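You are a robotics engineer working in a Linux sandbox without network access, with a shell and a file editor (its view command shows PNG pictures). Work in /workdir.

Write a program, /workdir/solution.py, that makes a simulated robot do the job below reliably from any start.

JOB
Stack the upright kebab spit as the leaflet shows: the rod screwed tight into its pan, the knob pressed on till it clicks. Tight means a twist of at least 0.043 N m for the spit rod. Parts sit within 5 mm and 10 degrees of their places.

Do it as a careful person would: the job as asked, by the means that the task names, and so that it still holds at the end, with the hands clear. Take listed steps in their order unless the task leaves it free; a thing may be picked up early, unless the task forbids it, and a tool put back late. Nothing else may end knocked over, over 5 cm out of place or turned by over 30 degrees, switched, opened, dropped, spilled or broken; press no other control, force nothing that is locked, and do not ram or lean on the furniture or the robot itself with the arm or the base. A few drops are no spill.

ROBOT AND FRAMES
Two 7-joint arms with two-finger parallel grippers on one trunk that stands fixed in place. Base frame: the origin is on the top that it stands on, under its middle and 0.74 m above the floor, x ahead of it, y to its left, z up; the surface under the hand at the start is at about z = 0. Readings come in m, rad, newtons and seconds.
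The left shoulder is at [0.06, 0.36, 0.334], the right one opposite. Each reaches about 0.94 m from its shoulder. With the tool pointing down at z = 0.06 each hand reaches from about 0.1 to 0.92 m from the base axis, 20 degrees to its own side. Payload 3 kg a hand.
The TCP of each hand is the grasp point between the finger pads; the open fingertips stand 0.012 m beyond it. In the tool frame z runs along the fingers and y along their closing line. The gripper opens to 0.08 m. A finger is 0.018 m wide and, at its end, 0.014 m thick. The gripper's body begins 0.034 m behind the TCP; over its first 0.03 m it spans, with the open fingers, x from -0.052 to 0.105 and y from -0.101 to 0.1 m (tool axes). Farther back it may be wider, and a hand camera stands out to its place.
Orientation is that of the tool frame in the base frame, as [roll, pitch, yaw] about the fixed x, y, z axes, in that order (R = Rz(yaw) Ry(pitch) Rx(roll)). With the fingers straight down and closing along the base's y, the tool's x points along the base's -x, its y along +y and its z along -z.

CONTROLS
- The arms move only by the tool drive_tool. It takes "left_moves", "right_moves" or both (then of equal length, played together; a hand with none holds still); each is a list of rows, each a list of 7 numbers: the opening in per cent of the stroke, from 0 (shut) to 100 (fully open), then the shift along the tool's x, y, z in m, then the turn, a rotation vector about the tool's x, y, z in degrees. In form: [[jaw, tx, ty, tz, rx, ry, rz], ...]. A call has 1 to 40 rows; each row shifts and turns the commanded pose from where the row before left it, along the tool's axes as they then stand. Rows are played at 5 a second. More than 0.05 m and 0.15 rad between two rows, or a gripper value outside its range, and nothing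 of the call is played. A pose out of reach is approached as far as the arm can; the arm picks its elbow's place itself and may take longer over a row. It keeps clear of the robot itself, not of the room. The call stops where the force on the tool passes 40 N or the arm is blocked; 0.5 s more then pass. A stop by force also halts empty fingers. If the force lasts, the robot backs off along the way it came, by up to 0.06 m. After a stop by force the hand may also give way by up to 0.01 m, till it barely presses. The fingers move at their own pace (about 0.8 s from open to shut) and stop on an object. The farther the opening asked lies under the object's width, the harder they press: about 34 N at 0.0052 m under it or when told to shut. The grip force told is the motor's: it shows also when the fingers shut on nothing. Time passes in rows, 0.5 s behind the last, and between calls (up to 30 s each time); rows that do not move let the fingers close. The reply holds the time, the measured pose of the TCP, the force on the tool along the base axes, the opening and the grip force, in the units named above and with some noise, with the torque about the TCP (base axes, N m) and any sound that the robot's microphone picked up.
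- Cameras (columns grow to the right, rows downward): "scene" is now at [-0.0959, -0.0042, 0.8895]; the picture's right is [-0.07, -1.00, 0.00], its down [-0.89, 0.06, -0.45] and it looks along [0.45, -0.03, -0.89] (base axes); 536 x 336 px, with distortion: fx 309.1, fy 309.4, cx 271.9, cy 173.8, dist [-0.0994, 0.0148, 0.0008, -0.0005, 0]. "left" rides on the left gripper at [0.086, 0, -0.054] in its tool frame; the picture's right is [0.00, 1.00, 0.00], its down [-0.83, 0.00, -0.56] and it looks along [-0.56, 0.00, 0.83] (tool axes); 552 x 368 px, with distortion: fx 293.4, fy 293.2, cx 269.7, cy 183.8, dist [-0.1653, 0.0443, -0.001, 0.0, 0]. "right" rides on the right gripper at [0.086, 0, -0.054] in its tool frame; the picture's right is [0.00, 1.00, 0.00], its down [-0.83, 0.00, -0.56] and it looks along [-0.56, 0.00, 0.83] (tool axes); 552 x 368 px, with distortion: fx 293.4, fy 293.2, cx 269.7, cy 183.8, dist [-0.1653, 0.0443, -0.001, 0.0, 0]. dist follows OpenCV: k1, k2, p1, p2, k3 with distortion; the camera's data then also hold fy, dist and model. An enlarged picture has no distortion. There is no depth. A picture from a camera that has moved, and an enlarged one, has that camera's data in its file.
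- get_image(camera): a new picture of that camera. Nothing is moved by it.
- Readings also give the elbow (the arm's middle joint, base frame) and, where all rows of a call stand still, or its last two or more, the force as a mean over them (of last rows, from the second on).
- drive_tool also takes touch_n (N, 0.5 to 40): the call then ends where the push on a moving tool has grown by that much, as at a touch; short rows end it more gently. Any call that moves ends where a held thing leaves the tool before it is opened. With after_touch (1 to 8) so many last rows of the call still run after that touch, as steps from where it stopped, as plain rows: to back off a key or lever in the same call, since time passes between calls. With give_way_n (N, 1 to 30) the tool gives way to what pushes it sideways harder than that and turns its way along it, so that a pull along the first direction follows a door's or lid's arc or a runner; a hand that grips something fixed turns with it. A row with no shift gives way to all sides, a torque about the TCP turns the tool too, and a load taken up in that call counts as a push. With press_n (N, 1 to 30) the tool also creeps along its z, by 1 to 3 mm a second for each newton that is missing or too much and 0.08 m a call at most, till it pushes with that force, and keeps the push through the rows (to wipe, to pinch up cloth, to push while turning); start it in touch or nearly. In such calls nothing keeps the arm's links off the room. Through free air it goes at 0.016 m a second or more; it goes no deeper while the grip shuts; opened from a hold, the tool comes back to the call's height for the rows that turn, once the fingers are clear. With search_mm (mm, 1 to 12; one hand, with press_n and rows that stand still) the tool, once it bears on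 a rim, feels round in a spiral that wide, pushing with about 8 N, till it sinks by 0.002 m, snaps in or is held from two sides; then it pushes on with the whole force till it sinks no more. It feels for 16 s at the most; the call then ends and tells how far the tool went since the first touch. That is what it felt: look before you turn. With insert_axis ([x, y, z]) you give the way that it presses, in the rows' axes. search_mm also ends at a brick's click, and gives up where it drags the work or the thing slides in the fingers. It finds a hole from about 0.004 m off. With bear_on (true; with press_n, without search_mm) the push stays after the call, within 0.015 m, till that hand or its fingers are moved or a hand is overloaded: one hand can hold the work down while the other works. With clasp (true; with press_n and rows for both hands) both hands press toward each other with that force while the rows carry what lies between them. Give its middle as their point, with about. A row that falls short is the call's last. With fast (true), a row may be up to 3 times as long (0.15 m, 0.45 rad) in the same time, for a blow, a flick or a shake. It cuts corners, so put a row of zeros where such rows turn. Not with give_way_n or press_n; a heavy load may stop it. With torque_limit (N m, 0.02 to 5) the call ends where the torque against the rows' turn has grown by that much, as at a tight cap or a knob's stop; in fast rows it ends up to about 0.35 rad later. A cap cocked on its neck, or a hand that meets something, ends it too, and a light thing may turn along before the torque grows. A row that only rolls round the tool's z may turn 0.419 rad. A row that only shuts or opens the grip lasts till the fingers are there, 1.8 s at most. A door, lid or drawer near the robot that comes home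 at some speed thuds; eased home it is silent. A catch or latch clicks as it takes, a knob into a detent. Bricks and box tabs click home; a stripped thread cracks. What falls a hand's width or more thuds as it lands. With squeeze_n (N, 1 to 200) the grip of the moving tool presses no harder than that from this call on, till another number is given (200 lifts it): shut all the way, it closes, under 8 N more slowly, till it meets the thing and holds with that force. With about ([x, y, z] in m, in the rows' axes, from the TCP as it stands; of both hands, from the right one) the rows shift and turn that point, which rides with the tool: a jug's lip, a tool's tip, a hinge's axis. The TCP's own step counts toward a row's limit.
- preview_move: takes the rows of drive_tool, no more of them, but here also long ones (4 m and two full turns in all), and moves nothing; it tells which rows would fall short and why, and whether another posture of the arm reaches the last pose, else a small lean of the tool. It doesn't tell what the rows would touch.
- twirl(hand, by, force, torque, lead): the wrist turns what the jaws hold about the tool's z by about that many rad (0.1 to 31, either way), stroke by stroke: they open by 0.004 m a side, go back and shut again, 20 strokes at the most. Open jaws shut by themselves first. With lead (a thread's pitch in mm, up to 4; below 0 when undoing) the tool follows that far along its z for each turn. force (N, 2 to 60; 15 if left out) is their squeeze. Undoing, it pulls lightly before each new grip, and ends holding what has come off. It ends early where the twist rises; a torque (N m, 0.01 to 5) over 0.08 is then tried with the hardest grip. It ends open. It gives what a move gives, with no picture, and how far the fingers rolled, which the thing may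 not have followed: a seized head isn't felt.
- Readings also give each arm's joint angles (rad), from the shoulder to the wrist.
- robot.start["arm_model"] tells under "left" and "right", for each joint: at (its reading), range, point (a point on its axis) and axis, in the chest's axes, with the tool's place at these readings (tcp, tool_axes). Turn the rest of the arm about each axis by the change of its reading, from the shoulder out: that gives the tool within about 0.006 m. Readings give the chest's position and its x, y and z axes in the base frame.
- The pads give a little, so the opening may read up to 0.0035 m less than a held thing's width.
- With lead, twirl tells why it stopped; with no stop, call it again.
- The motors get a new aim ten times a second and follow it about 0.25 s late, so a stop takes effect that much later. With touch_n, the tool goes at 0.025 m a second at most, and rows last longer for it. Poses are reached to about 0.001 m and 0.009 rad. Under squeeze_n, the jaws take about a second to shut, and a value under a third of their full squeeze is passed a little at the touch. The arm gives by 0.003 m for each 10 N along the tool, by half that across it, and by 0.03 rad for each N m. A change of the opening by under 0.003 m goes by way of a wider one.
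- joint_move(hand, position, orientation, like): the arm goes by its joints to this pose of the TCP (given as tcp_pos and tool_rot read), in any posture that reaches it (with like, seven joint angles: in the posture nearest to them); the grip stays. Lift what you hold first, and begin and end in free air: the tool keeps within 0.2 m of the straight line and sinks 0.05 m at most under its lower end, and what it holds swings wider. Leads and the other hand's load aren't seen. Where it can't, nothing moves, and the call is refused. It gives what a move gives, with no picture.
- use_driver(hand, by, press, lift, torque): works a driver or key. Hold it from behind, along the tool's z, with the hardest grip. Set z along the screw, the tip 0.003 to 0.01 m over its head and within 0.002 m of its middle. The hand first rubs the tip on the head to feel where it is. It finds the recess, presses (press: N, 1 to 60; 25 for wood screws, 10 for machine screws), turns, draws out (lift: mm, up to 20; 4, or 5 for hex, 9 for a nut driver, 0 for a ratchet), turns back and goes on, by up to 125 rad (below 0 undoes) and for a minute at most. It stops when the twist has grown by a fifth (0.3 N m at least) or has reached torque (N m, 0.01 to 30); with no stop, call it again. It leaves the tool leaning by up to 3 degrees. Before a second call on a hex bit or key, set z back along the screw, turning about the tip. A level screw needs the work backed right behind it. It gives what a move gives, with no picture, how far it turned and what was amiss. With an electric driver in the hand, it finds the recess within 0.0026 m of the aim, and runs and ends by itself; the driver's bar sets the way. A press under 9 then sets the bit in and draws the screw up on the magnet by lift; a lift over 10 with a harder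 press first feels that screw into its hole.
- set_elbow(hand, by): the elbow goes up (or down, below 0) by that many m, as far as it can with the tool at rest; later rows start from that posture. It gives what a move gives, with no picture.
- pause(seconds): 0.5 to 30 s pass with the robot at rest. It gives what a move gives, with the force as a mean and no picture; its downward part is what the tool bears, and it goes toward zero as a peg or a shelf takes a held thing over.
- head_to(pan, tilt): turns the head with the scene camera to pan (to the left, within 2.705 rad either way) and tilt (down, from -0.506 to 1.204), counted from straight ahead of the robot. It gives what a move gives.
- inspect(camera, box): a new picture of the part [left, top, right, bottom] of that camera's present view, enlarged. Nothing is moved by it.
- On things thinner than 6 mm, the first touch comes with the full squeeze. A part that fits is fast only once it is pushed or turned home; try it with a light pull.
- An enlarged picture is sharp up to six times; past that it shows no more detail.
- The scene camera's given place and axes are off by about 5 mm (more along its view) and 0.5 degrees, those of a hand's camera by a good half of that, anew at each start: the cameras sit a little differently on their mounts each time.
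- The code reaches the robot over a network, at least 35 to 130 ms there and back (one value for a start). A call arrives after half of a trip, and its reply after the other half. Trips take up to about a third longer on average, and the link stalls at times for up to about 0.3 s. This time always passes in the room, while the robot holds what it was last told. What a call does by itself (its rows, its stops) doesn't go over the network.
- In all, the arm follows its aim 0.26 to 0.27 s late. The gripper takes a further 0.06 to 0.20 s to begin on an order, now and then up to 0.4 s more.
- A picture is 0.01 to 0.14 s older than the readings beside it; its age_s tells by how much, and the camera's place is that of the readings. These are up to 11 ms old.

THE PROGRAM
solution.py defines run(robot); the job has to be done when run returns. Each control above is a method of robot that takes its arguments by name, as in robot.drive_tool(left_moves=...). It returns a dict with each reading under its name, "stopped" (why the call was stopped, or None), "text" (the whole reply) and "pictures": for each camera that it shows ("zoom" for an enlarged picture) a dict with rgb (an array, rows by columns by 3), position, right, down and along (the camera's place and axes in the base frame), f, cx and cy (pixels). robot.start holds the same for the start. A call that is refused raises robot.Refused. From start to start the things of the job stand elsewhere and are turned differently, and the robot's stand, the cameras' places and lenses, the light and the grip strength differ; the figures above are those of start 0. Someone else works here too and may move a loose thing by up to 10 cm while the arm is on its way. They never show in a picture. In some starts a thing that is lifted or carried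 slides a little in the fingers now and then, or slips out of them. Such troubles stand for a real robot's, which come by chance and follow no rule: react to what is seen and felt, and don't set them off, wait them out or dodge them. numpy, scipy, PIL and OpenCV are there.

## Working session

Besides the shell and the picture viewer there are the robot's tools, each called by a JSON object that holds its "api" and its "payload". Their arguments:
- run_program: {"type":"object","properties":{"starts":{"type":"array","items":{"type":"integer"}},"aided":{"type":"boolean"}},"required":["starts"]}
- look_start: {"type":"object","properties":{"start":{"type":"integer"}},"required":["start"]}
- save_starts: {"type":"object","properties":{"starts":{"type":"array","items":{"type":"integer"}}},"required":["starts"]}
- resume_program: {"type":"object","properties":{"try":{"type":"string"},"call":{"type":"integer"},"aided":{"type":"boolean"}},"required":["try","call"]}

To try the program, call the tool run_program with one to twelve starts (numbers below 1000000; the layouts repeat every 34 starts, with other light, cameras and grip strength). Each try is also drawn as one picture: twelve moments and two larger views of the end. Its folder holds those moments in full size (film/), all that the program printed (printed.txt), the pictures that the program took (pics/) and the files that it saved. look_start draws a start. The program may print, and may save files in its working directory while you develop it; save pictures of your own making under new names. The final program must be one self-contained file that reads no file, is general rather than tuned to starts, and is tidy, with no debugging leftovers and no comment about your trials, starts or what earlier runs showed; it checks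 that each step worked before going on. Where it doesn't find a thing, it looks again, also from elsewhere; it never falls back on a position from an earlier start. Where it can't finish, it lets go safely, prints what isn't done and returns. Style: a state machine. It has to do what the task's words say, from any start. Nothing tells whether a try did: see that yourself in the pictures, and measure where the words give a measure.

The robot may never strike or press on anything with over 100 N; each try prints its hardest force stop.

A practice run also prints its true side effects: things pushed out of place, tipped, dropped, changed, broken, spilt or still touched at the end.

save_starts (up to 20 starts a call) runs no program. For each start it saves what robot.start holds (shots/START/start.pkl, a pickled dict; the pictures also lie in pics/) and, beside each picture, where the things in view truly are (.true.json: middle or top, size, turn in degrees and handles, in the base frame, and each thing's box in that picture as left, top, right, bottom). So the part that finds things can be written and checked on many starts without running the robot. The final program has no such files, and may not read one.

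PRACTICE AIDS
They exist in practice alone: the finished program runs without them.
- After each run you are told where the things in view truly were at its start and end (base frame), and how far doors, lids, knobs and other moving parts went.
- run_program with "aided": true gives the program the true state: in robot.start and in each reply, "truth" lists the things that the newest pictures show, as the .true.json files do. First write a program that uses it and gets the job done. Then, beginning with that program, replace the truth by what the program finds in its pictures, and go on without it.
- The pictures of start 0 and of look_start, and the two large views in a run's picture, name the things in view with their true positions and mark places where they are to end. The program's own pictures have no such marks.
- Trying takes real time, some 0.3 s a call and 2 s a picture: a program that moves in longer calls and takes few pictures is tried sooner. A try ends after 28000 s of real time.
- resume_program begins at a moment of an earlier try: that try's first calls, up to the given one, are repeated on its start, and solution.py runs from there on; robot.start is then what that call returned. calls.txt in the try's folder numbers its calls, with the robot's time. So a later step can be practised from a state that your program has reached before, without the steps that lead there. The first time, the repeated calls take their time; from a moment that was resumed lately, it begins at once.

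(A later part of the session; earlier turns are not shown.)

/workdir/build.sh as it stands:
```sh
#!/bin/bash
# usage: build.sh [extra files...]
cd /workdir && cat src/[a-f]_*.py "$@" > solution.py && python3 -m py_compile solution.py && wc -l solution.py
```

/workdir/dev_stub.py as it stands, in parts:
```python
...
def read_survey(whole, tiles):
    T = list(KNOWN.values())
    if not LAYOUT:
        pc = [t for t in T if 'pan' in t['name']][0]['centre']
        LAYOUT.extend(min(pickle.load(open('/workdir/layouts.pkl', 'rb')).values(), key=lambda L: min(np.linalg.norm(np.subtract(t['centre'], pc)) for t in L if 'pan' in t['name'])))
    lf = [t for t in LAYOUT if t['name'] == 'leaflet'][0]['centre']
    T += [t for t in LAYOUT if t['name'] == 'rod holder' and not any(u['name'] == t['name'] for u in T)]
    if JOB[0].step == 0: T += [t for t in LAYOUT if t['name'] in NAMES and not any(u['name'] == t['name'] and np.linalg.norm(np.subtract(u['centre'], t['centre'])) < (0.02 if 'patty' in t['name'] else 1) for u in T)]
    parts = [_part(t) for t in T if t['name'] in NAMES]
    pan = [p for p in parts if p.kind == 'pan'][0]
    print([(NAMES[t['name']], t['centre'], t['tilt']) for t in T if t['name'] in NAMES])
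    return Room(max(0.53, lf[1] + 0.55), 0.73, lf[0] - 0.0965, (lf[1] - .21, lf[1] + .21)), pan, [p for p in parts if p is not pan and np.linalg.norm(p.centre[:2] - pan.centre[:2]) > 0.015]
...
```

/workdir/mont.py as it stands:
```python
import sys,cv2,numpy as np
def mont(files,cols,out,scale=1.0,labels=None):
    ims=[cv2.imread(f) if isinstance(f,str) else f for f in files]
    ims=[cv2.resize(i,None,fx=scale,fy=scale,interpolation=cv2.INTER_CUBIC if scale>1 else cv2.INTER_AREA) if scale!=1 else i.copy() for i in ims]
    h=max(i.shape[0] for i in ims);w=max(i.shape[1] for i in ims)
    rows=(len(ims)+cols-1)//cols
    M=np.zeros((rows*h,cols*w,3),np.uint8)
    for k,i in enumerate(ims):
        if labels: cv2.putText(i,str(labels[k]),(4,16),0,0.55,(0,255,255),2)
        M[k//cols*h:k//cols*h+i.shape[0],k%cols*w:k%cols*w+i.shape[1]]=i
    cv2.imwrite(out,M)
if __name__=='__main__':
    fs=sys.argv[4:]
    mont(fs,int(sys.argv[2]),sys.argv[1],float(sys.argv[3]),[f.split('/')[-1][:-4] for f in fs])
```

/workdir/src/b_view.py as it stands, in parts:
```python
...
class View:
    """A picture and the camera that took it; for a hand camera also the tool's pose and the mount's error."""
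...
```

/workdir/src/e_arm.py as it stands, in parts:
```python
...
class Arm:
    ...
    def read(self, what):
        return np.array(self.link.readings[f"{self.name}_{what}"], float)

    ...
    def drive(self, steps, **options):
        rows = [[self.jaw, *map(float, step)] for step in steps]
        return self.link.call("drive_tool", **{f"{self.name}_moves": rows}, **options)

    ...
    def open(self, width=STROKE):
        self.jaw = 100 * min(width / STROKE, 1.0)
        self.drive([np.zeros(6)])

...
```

{"api": "run_program", "payload": {"starts": [0,1,2,3,5,7], "aided": true}}

```text
start 0: the program ran to its end; ended at 523 s after 258 calls; force stops 0; side effects: none; picture: runs/020_start0/film.png
truly, at the start (base frame, m): spit drip pan middle [0.264, -0.046, 0.01], turned 101.0 degrees; onion slice middle [0.494, -0.321, 0.007], turned -35.0 degrees; kefta patty middle [0.222, 0.302, 0.009], turned 115.0 degrees; tomato slice middle [0.236, -0.327, 0.014], turned -103.0 degrees; kefta patty middle [0.456, 0.171, 0.017], turned -129.0 degrees; zucchini slice middle [0.365, -0.398, 0.007], turned 1.0 degrees; kefta patty middle [0.428, 0.024, 0.009], turned 38.0 degrees; lemon slice middle [0.367, -0.321, 0.014], turned -180.0 degrees; spit rod middle [0.411, 0.33, 0.075], turned -111.0 degrees; spit knob middle [0.423, -0.142, 0.015], turned -31.0 degrees; leaflet middle [0.619, -0.04, 0.133], turned -90.0 degrees; rod holder middle [0.411, 0.33, 0.02], turned -111.0 degrees; meat board middle [0.35, 0.169, 0.004], turned -102.0 degrees
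truly, at the end (base frame, m): spit drip pan middle [0.264, -0.046, 0.01], turned 101.0 degrees; onion slice middle [0.264, -0.046, 0.027], turned 25.0 degrees; kefta patty middle [0.263, -0.046, 0.043], turned 75.0 degrees; tomato slice middle [0.264, -0.046, 0.058], turned -93.0 degrees; kefta patty middle [0.264, -0.045, 0.073], turned -179.0 degrees; zucchini slice middle [0.263, -0.046, 0.088], turned 10.0 degrees; kefta patty middle [0.263, -0.047, 0.104], turned 29.0 degrees; lemon slice middle [0.264, -0.046, 0.119], turned -169.0 degrees; spit knob middle [0.264, -0.046, 0.145], turned -31.0 degrees; window sash middle [0.217, 0.653, 0.775], turned to 0.0 degrees (shut 0.0, open 80.0); second left window handle middle [0.779, -0.465, 0.637], turned to 0.0 degrees (shut 0.0, open 90.0); second left window sash middle [0.853, -0.211, 0.775], turned to 0.0 degrees (shut 0.0, open 80.0)
truly, parts that move: second left window sash turns from 0 (shut) to 80 (open) degrees: 0 at the start, 0 to 0 on the way, 0 at the end; window sash turns from 0 (shut) to 80 (open) degrees: 0 at the start, 0 to 0 on the way, 0 at the end; second left window handle turns from 0 (shut) to 90 (open) degrees: 0 at the start, 0 to 0 on the way, 0 at the end
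The spit is stacked.

start 1: the program ran to its end; ended at 604 s after 307 calls; force stops 0; side effects: none; picture: runs/020_start1/film.png
truly, at the start (base frame, m): spit drip pan middle [0.339, -0.057, 0.01], turned -3.0 degrees; onion slice middle [0.564, -0.319, 0.007], turned 138.0 degrees; kefta patty middle [0.485, 0.245, 0.015], turned -14.0 degrees; tomato slice middle [0.177, -0.061, 0.006], turned 176.0 degrees; kefta patty middle [0.258, 0.136, 0.017], turned 178.0 degrees; zucchini slice middle [0.376, -0.277, 0.015], turned -94.0 degrees; kefta patty middle [0.12, 0.13, 0.009], turned 23.0 degrees; lemon slice middle [0.477, -0.198, 0.006], turned 92.0 degrees; spit rod middle [0.43, 0.334, 0.075], turned -80.0 degrees; spit knob middle [0.476, 0.019, 0.015], turned 57.0 degrees; leaflet middle [0.619, -0.04, 0.133], turned -90.0 degrees; rod holder middle [0.43, 0.334, 0.02], turned -80.0 degrees; meat board middle [0.37, 0.18, 0.004], turned -90.0 degrees; vegetable board middle [0.372, -0.299, 0.004], turned -72.0 degrees
truly, at the end (base frame, m): spit drip pan middle [0.338, -0.058, 0.01], turned -3.0 degrees; onion slice middle [0.337, -0.058, 0.027], turned -163.0 degrees; kefta patty middle [0.338, -0.057, 0.043], turned -51.0 degrees; tomato slice middle [0.337, -0.058, 0.058], turned -165.0 degrees; kefta patty middle [0.337, -0.057, 0.073], turned 178.0 degrees; zucchini slice middle [0.338, -0.057, 0.088], turned -95.0 degrees; kefta patty middle [0.339, -0.058, 0.104], turned -27.0 degrees; lemon slice middle [0.339, -0.058, 0.119], turned 82.0 degrees; spit rod middle [0.338, -0.058, 0.078], turned -99.0 degrees; spit knob middle [0.338, -0.058, 0.145], turned 46.0 degrees; window sash middle [0.217, 0.653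, 0.775], turned to 0.0 degrees (shut 0.0, open 80.0); second left window handle middle [0.779, -0.465, 0.637], turned to 0.0 degrees (shut 0.0, open 90.0); second left window sash middle [0.853, -0.211, 0.775], turned to 0.0 degrees (shut 0.0, open 80.0)
truly, parts that move: second left window sash turns from 0 (shut) to 80 (open) degrees: 0 at the start, 0 to 0 on the way, 0 at the end; window sash turns from 0 (shut) to 80 (open) degrees: 0 at the start, 0 to 0 on the way, 0 at the end; second left window handle turns from 0 (shut) to 90 (open) degrees: 0 at the start, 0 to 0 on the way, 0 at the end
tomato: no way to bring it over the pan
zucchini: no way to bring it over the pan
The spit is stacked.

start 2: the program ran to its end; ended at 543 s after 269 calls; force stops 0; side effects: none; picture: runs/020_start2/film.png
truly, at the start (base frame, m): spit drip pan middle [0.355, 0.097, 0.01], turned -95.0 degrees; onion slice middle [0.311, -0.207, 0.015], turned 134.0 degrees; kefta patty middle [0.227, 0.277, 0.015], turned 55.0 degrees; tomato slice middle [0.17, -0.049, 0.006], turned -125.0 degrees; kefta patty middle [0.286, 0.407, 0.009], turned 48.0 degrees; zucchini slice middle [0.099, -0.137, 0.007], turned 117.0 degrees; kefta patty middle [0.149, 0.091, 0.009], turned -1.0 degrees; lemon slice middle [0.5, -0.231, 0.006], turned 57.0 degrees; spit rod middle [0.433, 0.406, 0.075], turned -76.0 degrees; spit knob middle [0.485, 0.12, 0.015], turned 65.0 degrees; leaflet middle [0.619, 0.06, 0.133], turned -90.0 degrees; rod holder middle [0.433, 0.406, 0.02], turned -76.0 degrees; meat board middle [0.37, 0.28, 0.004], turned -90.0 degrees; vegetable board middle [0.339, -0.162, 0.004], turned -91.0 degrees
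truly, at the end (base frame, m): spit drip pan middle [0.355, 0.097, 0.01], turned -96.0 degrees; onion slice middle [0.354, 0.097, 0.027], turned 174.0 degrees; kefta patty middle [0.356, 0.096, 0.043], turned 10.0 degrees; tomato slice middle [0.355, 0.096, 0.058], turned -144.0 degrees; kefta patty middle [0.354, 0.098, 0.073], turned 98.0 degrees; zucchini slice middle [0.355, 0.098, 0.088], turned 167.0 degrees; kefta patty middle [0.355, 0.096, 0.104], turned -40.0 degrees; lemon slice middle [0.355, 0.097, 0.119], turned 96.0 degrees; spit rod middle [0.355, 0.097, 0.078], turned -136.0 degrees; spit knob middle [0.355, 0.097, 0.145], turned 75.0 degrees; second left window handle middle [0.779, -0.364, 0.637], turned to 0.0 degrees (shut 0.0, open 90.0)
truly, parts that move: second left window handle turns from 0 (shut) to 90 (open) degrees: 0 at the start, 0 to 0 on the way, 0 at the end
The spit is stacked.

start 3: the program ran to its end; ended at 526 s after 258 calls; force stops 0; side effects: none; picture: runs/020_start3/film.png
truly, at the start (base frame, m): spit drip pan middle [0.248, 0.053, 0.01], turned 170.0 degrees; onion slice middle [0.326, -0.103, 0.013], turned 12.0 degrees; kefta patty middle [0.439, 0.239, 0.017], turned 174.0 degrees; tomato slice middle [0.231, -0.13, 0.012], turned 41.0 degrees; kefta patty middle [0.623, 0.281, 0.009], turned -73.0 degrees; zucchini slice middle [0.267, -0.35, 0.007], turned -105.0 degrees; kefta patty middle [0.432, -0.038, 0.009], turned -113.0 degrees; lemon slice middle [0.437, 0.068, 0.006], turned 32.0 degrees; spit rod middle [0.289, 0.388, 0.075], turned -94.0 degrees; spit knob middle [0.207, -0.242, 0.015], turned 71.0 degrees; rod holder middle [0.289, 0.388, 0.02], turned -94.0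 degrees; leaflet middle [0.623, -0.01, 0.133], turned -89.0 degrees; meat board middle [0.37, 0.23, 0.004], turned -90.0 degrees
truly, at the end (base frame, m): spit drip pan middle [0.248, 0.053, 0.01], turned 170.0 degrees; onion slice middle [0.247, 0.054, 0.027], turned 41.0 degrees; kefta patty middle [0.248, 0.054, 0.043], turned -176.0 degrees; tomato slice middle [0.248, 0.054, 0.058], turned 71.0 degrees; kefta patty middle [0.248, 0.054, 0.073], turned 107.0 degrees; zucchini slice middle [0.248, 0.052, 0.088], turned -95.0 degrees; kefta patty middle [0.248, 0.053, 0.104], turned -114.0 degrees; lemon slice middle [0.249, 0.053, 0.119], turned 22.0 degrees; spit knob middle [0.248, 0.053, 0.145], turned 100.0 degrees; second left window handle middle [0.779, -0.415, 0.637], turned to 0.0 degrees (shut 0.0, open 90.0); window sash middle [0.217, 0.703, 0.775], turned to 0.0 degrees (shut 0.0, open 80.0)
truly, parts that move: second left window sash turns from 0 (shut) to 80 (open) degrees: 0 at the start, 0 to 0 on the way, 0 at the end; window sash turns from 0 (shut) to 80 (open) degrees: 0 at the start, 0 to 0 on the way, 0 at the end; second left window handle turns from 0 (shut) to 90 (open) degrees: 0 at the start, 0 to 0 on the way, 0 at the end
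The spit is stacked.

start 5: the program ran to its end; ended at 617 s after 307 calls; force stops 0; side effects: none; picture: runs/020_start5/film.png
truly, at the start (base frame, m): spit drip pan middle [0.297, -0.011, 0.01], turned -88.0 degrees; onion slice middle [0.034, -0.218, 0.007], turned -9.0 degrees; kefta patty middle [0.142, 0.062, 0.009], turned 149.0 degrees; tomato slice middle [0.12, -0.184, 0.006], turned -46.0 degrees; kefta patty middle [0.203, 0.199, 0.017], turned 63.0 degrees; zucchini slice middle [0.309, -0.292, 0.015], turned 109.0 degrees; kefta patty middle [0.497, 0.341, 0.009], turned -82.0 degrees; lemon slice middle [0.42, 0.128, 0.006], turned 99.0 degrees; spit rod middle [0.302, 0.355, 0.075], turned -120.0 degrees; spit knob middle [0.435, 0.035, 0.015], turned -164.0 degrees; leaflet middle [0.572, 0.035, 0.133], turned -91.0 degrees; rod holder middle [0.302, 0.355, 0.02], turned -120.0 degrees; meat board middle [0.32, 0.23, 0.004], turned -90.0 degrees
truly, at the end (base frame, m): spit drip pan middle [0.297, -0.011, 0.01], turned -88.0 degrees; onion slice middle [0.298, -0.012, 0.027], turned -119.0 degrees; kefta patty middle [0.297, -0.012, 0.043], turned 119.0 degrees; tomato slice middle [0.297, -0.011, 0.058], turned -35.0 degrees; kefta patty middle [0.297, -0.01, 0.073], turned 43.0 degrees; zucchini slice middle [0.297, -0.012, 0.088], turned 120.0 degrees; kefta patty middle [0.297, -0.011, 0.104], turned -132.0 degrees; lemon slice middle [0.297, -0.012, 0.119], turned 76.0 degrees; spit knob middle [0.297, -0.011, 0.145], turned -162.0 degrees; second left window handle middle [0.729, -0.414, 0.637], turned to 0.0 degrees (shut 0.0, open 90.0); second left window sash middle [0.803, -0.161, 0.775],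 turned to 0.0 degrees (shut 0.0, open 80.0)
truly, parts that move: second left window sash turns from 0 (shut) to 80 (open) degrees: 0 at the start, 0 to 0 on the way, 0 at the end; second left window handle turns from 0 (shut) to 90 (open) degrees: 0 at the start, 0 to 0 on the way, 0 at the end
knob: moved
The spit is stacked.

start 7: the program ran to its end; ended at 571 s after 278 calls; force stops 1, the hardest at 40 N; side effects: none; picture: runs/020_start7/film.png
truly, at the start (base frame, m): spit drip pan middle [0.287, -0.045, 0.01], turned 160.0 degrees; onion slice middle [0.427, -0.359, 0.015], turned -103.0 degrees; kefta patty middle [0.415, 0.328, 0.009], turned 110.0 degrees; tomato slice middle [0.257, -0.235, 0.014], turned 177.0 degrees; kefta patty middle [0.463, -0.089, 0.009], turned -111.0 degrees; zucchini slice middle [0.196, -0.337, 0.007], turned -69.0 degrees; kefta patty middle [0.201, 0.12, 0.009], turned -13.0 degrees; lemon slice middle [0.303, -0.356, 0.014], turned 87.0 degrees; spit rod middle [0.314, 0.339, 0.075], turned -99.0 degrees; spit knob middle [0.462, 0.093, 0.015], turned -77.0 degrees; leaflet middle [0.622, -0.068, 0.133], turned -91.0 degrees; rod holder middle [0.314, 0.339, 0.02], turned -99.0 degrees; meat board middle [0.37, 0.18, 0.004], turned -90.0 degrees; vegetable board middle [0.34, -0.27, 0.004], turned -90.0 degrees
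truly, at the end (base frame, m): spit drip pan middle [0.287, -0.045, 0.01], turned 160.0 degrees; onion slice middle [0.287, -0.045, 0.027], turned -160.0 degrees; kefta patty middle [0.286, -0.044, 0.043], turned -151.0 degrees; tomato slice middle [0.286, -0.044, 0.058], turned 176.0 degrees; kefta patty middle [0.287, -0.044, 0.073], turned -121.0 degrees; zucchini slice middle [0.287, -0.045, 0.088], turned -119.0 degrees; kefta patty middle [0.288, -0.045, 0.104], turned -4.0 degrees; lemon slice middle [0.287, -0.045, 0.119], turned 97.0 degrees; spit knob middle [0.287, -0.045, 0.145], turned -108.0 degrees; window sash middle [0.217, 0.653, 0.775], turned to 0.0 degrees (shut 0.0, open 80.0); second left window handle middle [0.779, -0.464, 0.637], turned to 0.0 degrees (shut 0.0, open 90.0); second left window sash middle [0.853, -0.211, 0.775], turned to 0.0 degrees (shut 0.0, open 80.0)
truly, parts that move: second left window sash turns from 0 (shut) to 80 (open) degrees: 0 at the start, 0 to 0 on the way, 0 at the end; window sash turns from 0 (shut) to 80 (open) degrees: 0 at the start, 0 to 0 on the way, 0 at the end; second left window handle turns from 0 (shut) to 90 (open) degrees: 0 at the start, 0 to 0 on the way, 0 at the end
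knob: no way to bring it over the pan
The spit is stacked.
```

```bash
cd /workdir; ls runs | tail -6
```

```text
020_start0
020_start1
020_start2
020_start3
020_start5
020_start7
```

```bash
cd /workdir; for s in 0 1 2 3 5 7; do echo "== $s"; grep -v -E "^\[\(|twirl|^[0-9]+s |stopped in row . \((left|right) hand\): the torque" runs/020_start$s/log.txt | sed 's/the force on the tool changed by as much as was asked; the commanded pose now.*\[/touch [/; s/drive_tool //; s/stopped in row//' | cut -c1-230; done
```

```text
== 0
    [seat_rod] t=78.9 p=[ 0.2641 -0.0463  0.1268] F=[ 0.4 -0.7  0.9] w=0.0073  7 (right hand): touch []
    [grasp] t=306.3 p=[0.2222 0.3019 0.0199] F=[-0.4 -0.4  0.8] w=0.0783  15 (right hand): touch []
    REFUSED examine joint_move was refused: it found no way there; nothing moved [0.2479124615088631, -0.31787602893193967, 0.10835762078787822]
    REFUSED examine joint_move was refused: it found no way there; nothing moved [0.2479124615088631, -0.31787602893193967, 0.10835762078787822]
    REFUSED grasp joint_move was refused: it found no way there; nothing moved [0.23599999999999996, -0.3269999999999999, 0.09199999999999997]
    REFUSED grasp joint_move was refused: it found no way there; nothing moved [0.23599999999999996, -0.3269999999999999, 0.09199999999999997]
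    [thread_slice] t=366.1 p=[ 0.265  -0.0473  0.1382] F=[-1.4  0.1  0. ] w=0.0534  8 (left hand): touch []
    [grasp] t=414.4 p=[ 0.3659 -0.3967  0.0215] F=[-0.8  0.1  0.3] w=0.0701  15 (left hand): touch []
    [press_knob] t=516.0 p=[ 0.2642 -0.0467  0.1495] F=[0.1 0.7 0.2] w=0.0262  11 (left hand): touch ['heard: snap']
The spit is stacked.
== 1
    [seat_rod] t=76.2 p=[ 0.3385 -0.0569  0.1271] F=[ 0.2 -0.3 -0.1] w=0.0075  7 (right hand): touch []
   FIT patty [0.485, 0.245, 0.015] tilt 13 off [0. 0. 0.]
   FIT patty [0.485, 0.245, 0.015] tilt 13 off [0. 0. 0.]
   FIT patty [0.485, 0.245, 0.015] tilt 13 off [0. 0. 0.]
   FIT patty [0.338, -0.057, 0.196] tilt 13 off [-0.0002  0.0006  0.0005]
    [thread_slice] t=319.0 p=[ 0.3382 -0.0575  0.137 ] F=[-0.2  0.5 -4.1] w=0.0541  8 (right hand): touch []
tomato: no way to bring it over the pan
zucchini: no way to bring it over the pan
    [thread_slice] t=529.2 p=[ 0.3398 -0.0586  0.1228] F=[-0.9  0.5  1. ] w=0.0552  12 (right hand): touch []
    [grasp] t=547.4 p=[ 0.4773 -0.1969  0.0198] F=[0.2 0.5 0.4] w=0.072  15 (right hand): touch []
    [press_knob] t=596.6 p=[ 0.3376 -0.0573  0.1495] F=[-0.2  1.1 -2.4] w=0.0255  11 (right hand): touch ['heard: snap']
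The spit is stacked.
== 2
    [seat_rod] t=82.8 p=[0.3552 0.0978 0.1279] F=[-0.1 -0.1 -3. ] w=0.0073  6 (left hand): touch []
    [thread_slice] t=291.6 p=[0.3563 0.097  0.1178] F=[-1.   0.1 -0.5] w=0.0554  13 (left hand): touch []
    [thread_slice] t=292.6 p=[0.3564 0.097  0.1179] F=[0.4 0.8 0.6] w=0.0726  ['heard: thud']
   FIT patty [0.227, 0.277, 0.015] tilt 14 off [0. 0. 0.]
   FIT patty [0.227, 0.277, 0.015] tilt 14 off [0. 0. 0.]
   FIT patty [0.227, 0.277, 0.015] tilt 14 off [0. 0. 0.]
   FIT patty [0.354, 0.097, 0.196] tilt 14 off [-0.0003 -0.0005  0.0001]
    [thread_slice] t=325.6 p=[0.3549 0.0958 0.1553] F=[-0.1 -0.5  0.5] w=0.0556  5 (right hand): touch []
    [grasp] t=377.6 p=[0.2884 0.4054 0.0147] F=[-0.3  0.1 -0.2] w=0.0782  16 (right hand): touch []
    [thread_slice] t=428.2 p=[0.3546 0.0953 0.1423] F=[-0.1  0.5  0.5] w=0.0471  8 (left hand): touch []
    [thread_slice] t=465.2 p=[0.3563 0.0983 0.1324] F=[-0.7 -0.9  0.3] w=0.0546  9 (right hand): touch []
    [press_knob] t=534.2 p=[0.3544 0.097  0.1482] F=[ 0.4 -0.5 -0.4] w=0.0264  10 (right hand): touch ['heard: snap']
The spit is stacked.
== 3
    [seat_rod] t=84.7 p=[0.2503 0.0535 0.1278] F=[ 0.3 -0.4 -0.3] w=0.0071  7 (right hand): touch []
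   FIT onion [0.326, -0.103, 0.013] tilt 14 off [0. 0. 0.]
   FIT onion [0.326, -0.103, 0.013] tilt 14 off [0. 0. 0.]
   FIT onion [0.326, -0.103, 0.013] tilt 14 off [0. 0. 0.]
    [grasp] t=278.1 p=[ 0.3271 -0.1027  0.0203] F=[0.2 0.8 1.4] w=0.0782  17 (right hand): touch []
   FIT onion [0.247, 0.055, 0.195] tilt 14 off [-0.0008  0.0015  0.0014]
    [thread_slice] t=289.1 p=[0.2492 0.0529 0.1429] F=[-0.2 -0.1  0.3] w=0.0563  7 (right hand): touch []
    [thread_slice] t=290.1 p=[0.2491 0.0517 0.143 ] F=[-0.3  0.3  0.3] w=0.0721  ['heard: thud']
   FIT tomato [0.231, -0.129, 0.011] tilt 11 off [ 0.     0.001 -0.001]
   FIT tomato [0.231, -0.129, 0.011] tilt 11 off [0. 0. 0.]
   FIT tomato [0.231, -0.129, 0.011] tilt 11 off [0. 0. 0.]
    [grasp] t=340.4 p=[ 0.232  -0.1293  0.0202] F=[ 0.3 -0.2  0. ] w=0.0759  16 (left hand): touch []
   FIT tomato [0.248, 0.052, 0.193] tilt 12 off [-0.0001 -0.0012  0.0001]
    [grasp] t=385.0 p=[0.6224 0.282  0.0147] F=[0.4 0.1 1. ] w=0.0781  17 (left hand): touch []
    [grasp] t=417.3 p=[ 0.2679 -0.3513  0.022 ] F=[-0.1 -0.3  0.5] w=0.0703  15 (left hand): touch []
    [press_knob] t=519.2 p=[0.2477 0.0537 0.1479] F=[-0.5  0.1  0.8] w=0.0258  11 (left hand): touch ['heard: snap']
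The spit is stacked.
== 5
    [seat_rod] t=79.3 p=[ 0.2988 -0.0101  0.127 ] F=[ 0.7 -0.6  0.1] w=0.0073  6 (right hand): touch []
    REFUSED examine joint_move was refused: it found no way there; nothing moved [0.014868202584960216, -0.18401923880279686, 0.09471835035001833]
    REFUSED grasp joint_move was refused: it found no way there; nothing moved [0.04192675275296401, -0.19622142580163146, 0.0803292387221364]
    [grasp] t=316.4 p=[ 0.0353 -0.2149  0.0146] F=[ 0.5 -0.6  0. ] w=0.0776  16 (left hand): touch []
    [thread_slice] t=333.5 p=[ 0.2992 -0.0114  0.1206] F=[-0.2 -2.5 -1.6] w=0.0544  12 (left hand): touch []
    [thread_slice] t=334.6 p=[ 0.2993 -0.0113  0.1206] F=[ 0.1  0.7 -0.8] w=0.0712  ['heard: thud']
    [grasp] t=359.1 p=[0.1437 0.0622 0.0144] F=[-0.4 -0.8 -0.5] w=0.0775  17 (left hand): touch []
    [grasp] t=398.1 p=[ 0.1203 -0.1832  0.0215] F=[ 0.1 -0.1  1.6] w=0.0757  15 (left hand): touch []
    [thread_slice] t=412.2 p=[ 0.2968 -0.0124  0.1163] F=[0.  1.  0.4] w=0.0514  15 (left hand): touch []
    [thread_slice] t=481.2 p=[ 0.2962 -0.012   0.142 ] F=[-0.1  0.3 -0.1] w=0.0474  8 (left hand): touch []
    [grasp] t=536.5 p=[0.4188 0.1293 0.0212] F=[0.  0.1 0.6] w=0.0716  15 (left hand): touch []
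    [thread_slice] t=549.3 p=[ 0.2959 -0.011   0.1417] F=[0.2 0.8 0.2] w=0.0476  10 (left hand): touch []
   FIT knob [0.44, -0.036, 0.015] tilt 0 off [ 0.005 -0.071  0.   ]
knob: moved
    [press_knob] t=609.4 p=[ 0.2963 -0.0112  0.1485] F=[ 0.4 -0.1 -2.5] w=0.0258  11 (left hand): touch ['heard: snap']
The spit is stacked.
== 7
    [seat_rod] t=85.0 p=[ 0.2869 -0.0442  0.1303] F=[ 0.1  0.3 -1.1] w=0.0073  5 (right hand): touch []
    [thread_slice] t=365.8 p=[ 0.2885 -0.0466  0.1194] F=[-0.9  1.1  0.2] w=0.0531  12 (left hand): touch []
    [grasp] t=412.7 p=[ 0.2087 -0.3323  0.0148] F=[-0.3  0.1  0.6] w=0.07  17 (left hand): touch []
    [thread_slice] t=425.8 p=[ 0.2974 -0.0528  0.1123] F=[ 2.3  0.5 -0.9] w=0.0462  14 (left hand): touch []
    [thread_slice] t=460.6 p=[ 0.288  -0.0454  0.1216] F=[-0.4  0.2 -0.8] w=0.0556  12 (right hand): touch []
    [thread_slice] t=499.1 p=[ 0.2877 -0.0464  0.1416] F=[ 0.3 -0.6  0. ] w=0.0494  7 (left hand): touch []
    [grasp] t=516.9 p=[0.4615 0.0938 0.0205] F=[-0.2 -0.2 -0.5] w=0.0507  16 (left hand): the force on the tool passed its limit at 40 N (the readings are from after the []
knob: no way to bring it over the pan
    [grasp] t=548.1 p=[0.4631 0.0942 0.0204] F=[-0.7 -0.2  0. ] w=0.0477  16 (left hand): touch []
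    [press_knob] t=562.5 p=[ 0.2877 -0.0448  0.152 ] F=[-0.1 -4.1 -2.2] w=0.0257  11 (left hand): touch ['heard: snap']
The spit is stacked.
```

```bash
cd /workdir
cat > ds.py <<'E'
import pickle,glob,sys,json,time
for f in sorted(glob.glob('/workdir/src/[a-f]_*.py')): exec(compile(open(f).read(),f,'exec'))
from mont import mont
np.set_printoptions(precision=4,suppress=True,linewidth=180)
NAMES = {'spit drip pan': 'pan', 'onion slice': 'onion', 'kefta patty': 'patty', 'tomato slice': 'tomato', 'zucchini slice': 'zucchini','lemon slice': 'lemon', 'spit rod': 'rod', 'spit knob': 'knob', 'rod holder': 'holder'}
LAY=pickle.load(open('/workdir/layouts.pkl','rb'))
class Rec(dict):
    __getattr__=dict.get
    def view(s,mount=None):
        pic=dict(s.pic,rgb=cv2.imread(s.file)[...,::-1]);return View(pic,s.tool,np.zeros(6) if mount is None else mount)
    def true(s,kind,near=None):
        c=[t for t in s.truth or [] if NAMES.get(t['name'])==kind]
        if not c: return None
        return min(c,key=lambda t:np.linalg.norm(np.subtract(t['centre'],near)) if near is not None else 0)
def load(run):
    d=f'/workdir/runs/{run}';L=pickle.load(open(d+'/log.pkl','rb'));F=[f for f in sorted(glob.glob(d+'/pics/*.png'),key=lambda f:int(f.split('/')[-1].split('_')[0])) if '/000_' not in f]
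    assert len(F)==len(L),(len(F),len(L))
    return [Rec(l,file=f,n=i,run=run) for i,(l,f) in enumerate(zip(L,F))]
def bgr(v): return np.ascontiguousarray(np.clip(v.image,0,255).astype(np.uint8)[...,::-1])
def dots(im,px,col=(0,255,0),r=1):
    for u in np.reshape(px,(-1,2)):
        if np.isfinite(u).all() and np.abs(u).max()<5000: cv2.circle(im,(int(round(u[0]*8)),int(round(u[1]*8))),r*8,col,-1,cv2.LINE_AA,3)
    return im
RUNS=[r.split('/')[-2] for r in sorted(glob.glob('/workdir/runs/*/log.pkl')) if int(r.split('/')[-2][:3])>=20]
E
python3 - <<'E'
exec(open('ds.py').read())
ims=[]
for run in RUNS[1:4]:
    R=[r for r in load(run) if r.state=='calibrate']
    ims+=[bgr(r.view()) for r in (R[0],R[1],R[10],R[11])]
mont(ims,4,'tmp/a.png',0.85)
E
```

```text
(no output)
```

View /workdir/tmp/a.png

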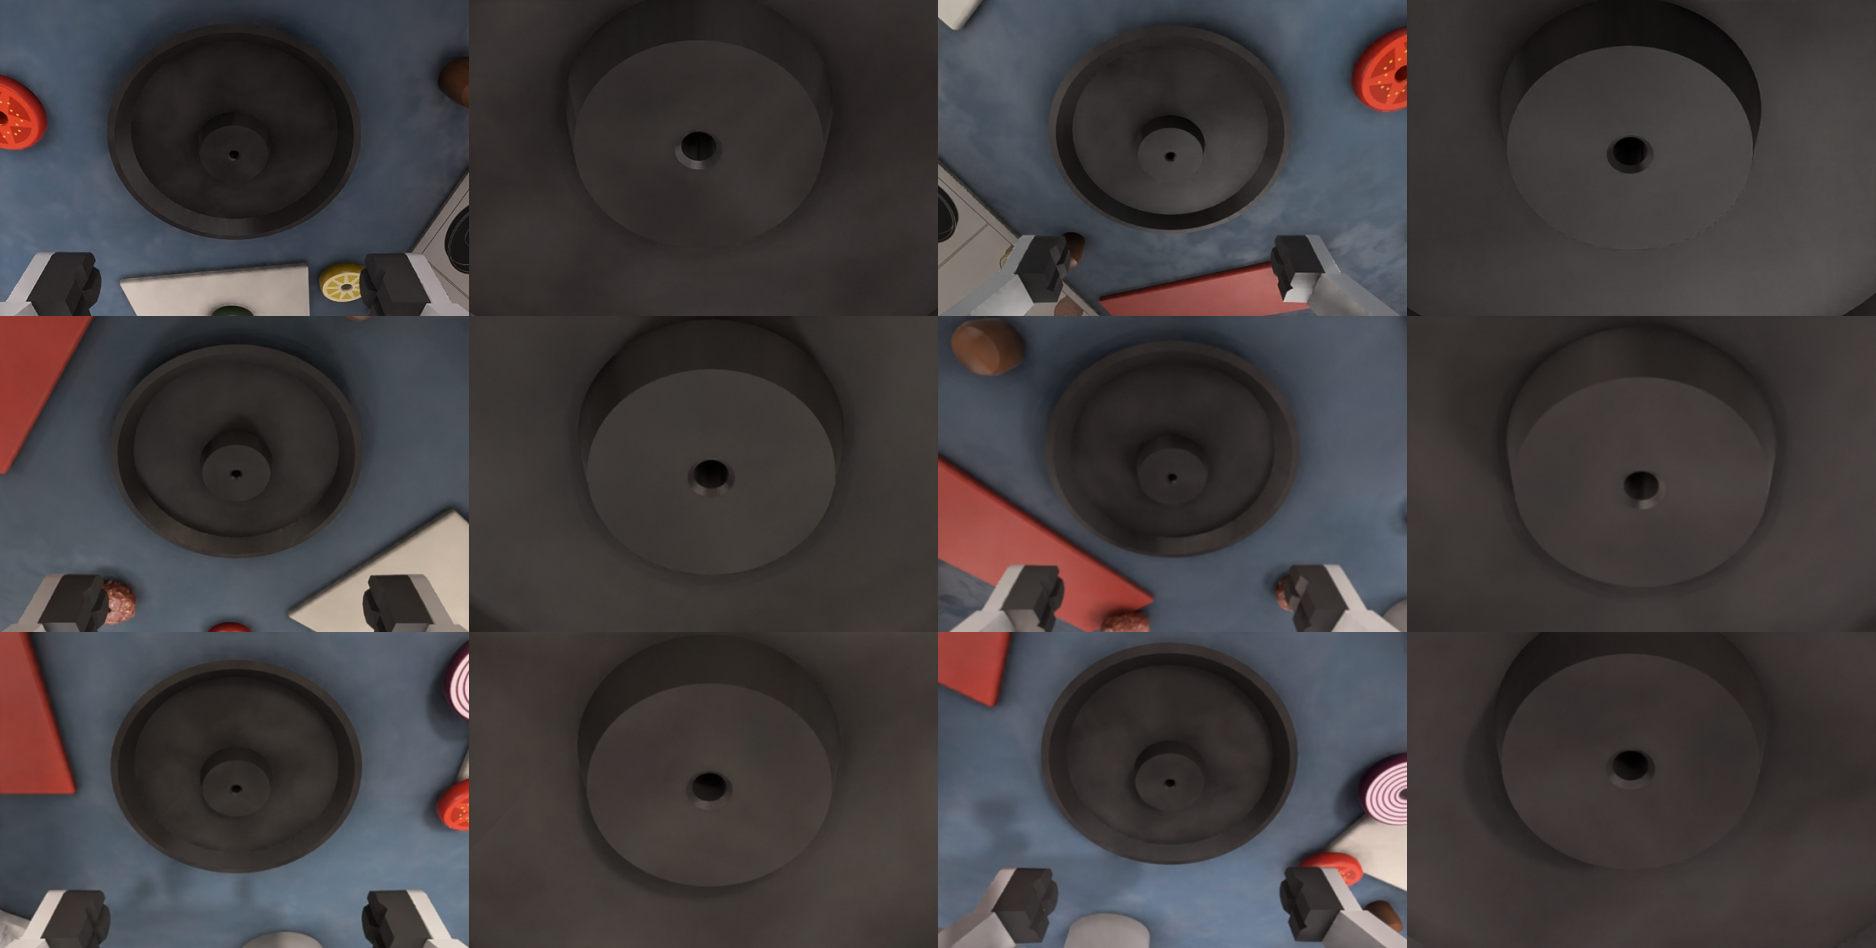

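```bash
cd /workdir && python3 - <<'E'
exec(open('ds.py').read())
ims=[];lab=[]
for run in RUNS:
    for r in load(run):
        if r.state in('examine',) and r.kind!='rod':
            t=r.true(r.kind,r.part[0])
            if t and (t['tilt']>3 or r.kind=='patty' and t['centre'][2]>0.012) or r.kind=='knob' and run[-1] in'17':
                ims.append(bgr(r.view())[:,60:-60]);lab.append(f"{run[-1]}:{r.n} t{t['tilt']}")
mont(ims[:24],6,'tmp/a.png',0.72,lab)
ims=[]
for run in RUNS[1:4]:
    R=[r for r in load(run) if r.kind=='rod' and r.state in('examine','grasp','carry','seat_rod','screw_rod')]
    ims+=[bgr(r.view()) for r in R[:8]]
mont(ims,4,'tmp/b.png',0.75)
E
```

```text
(no output)
```

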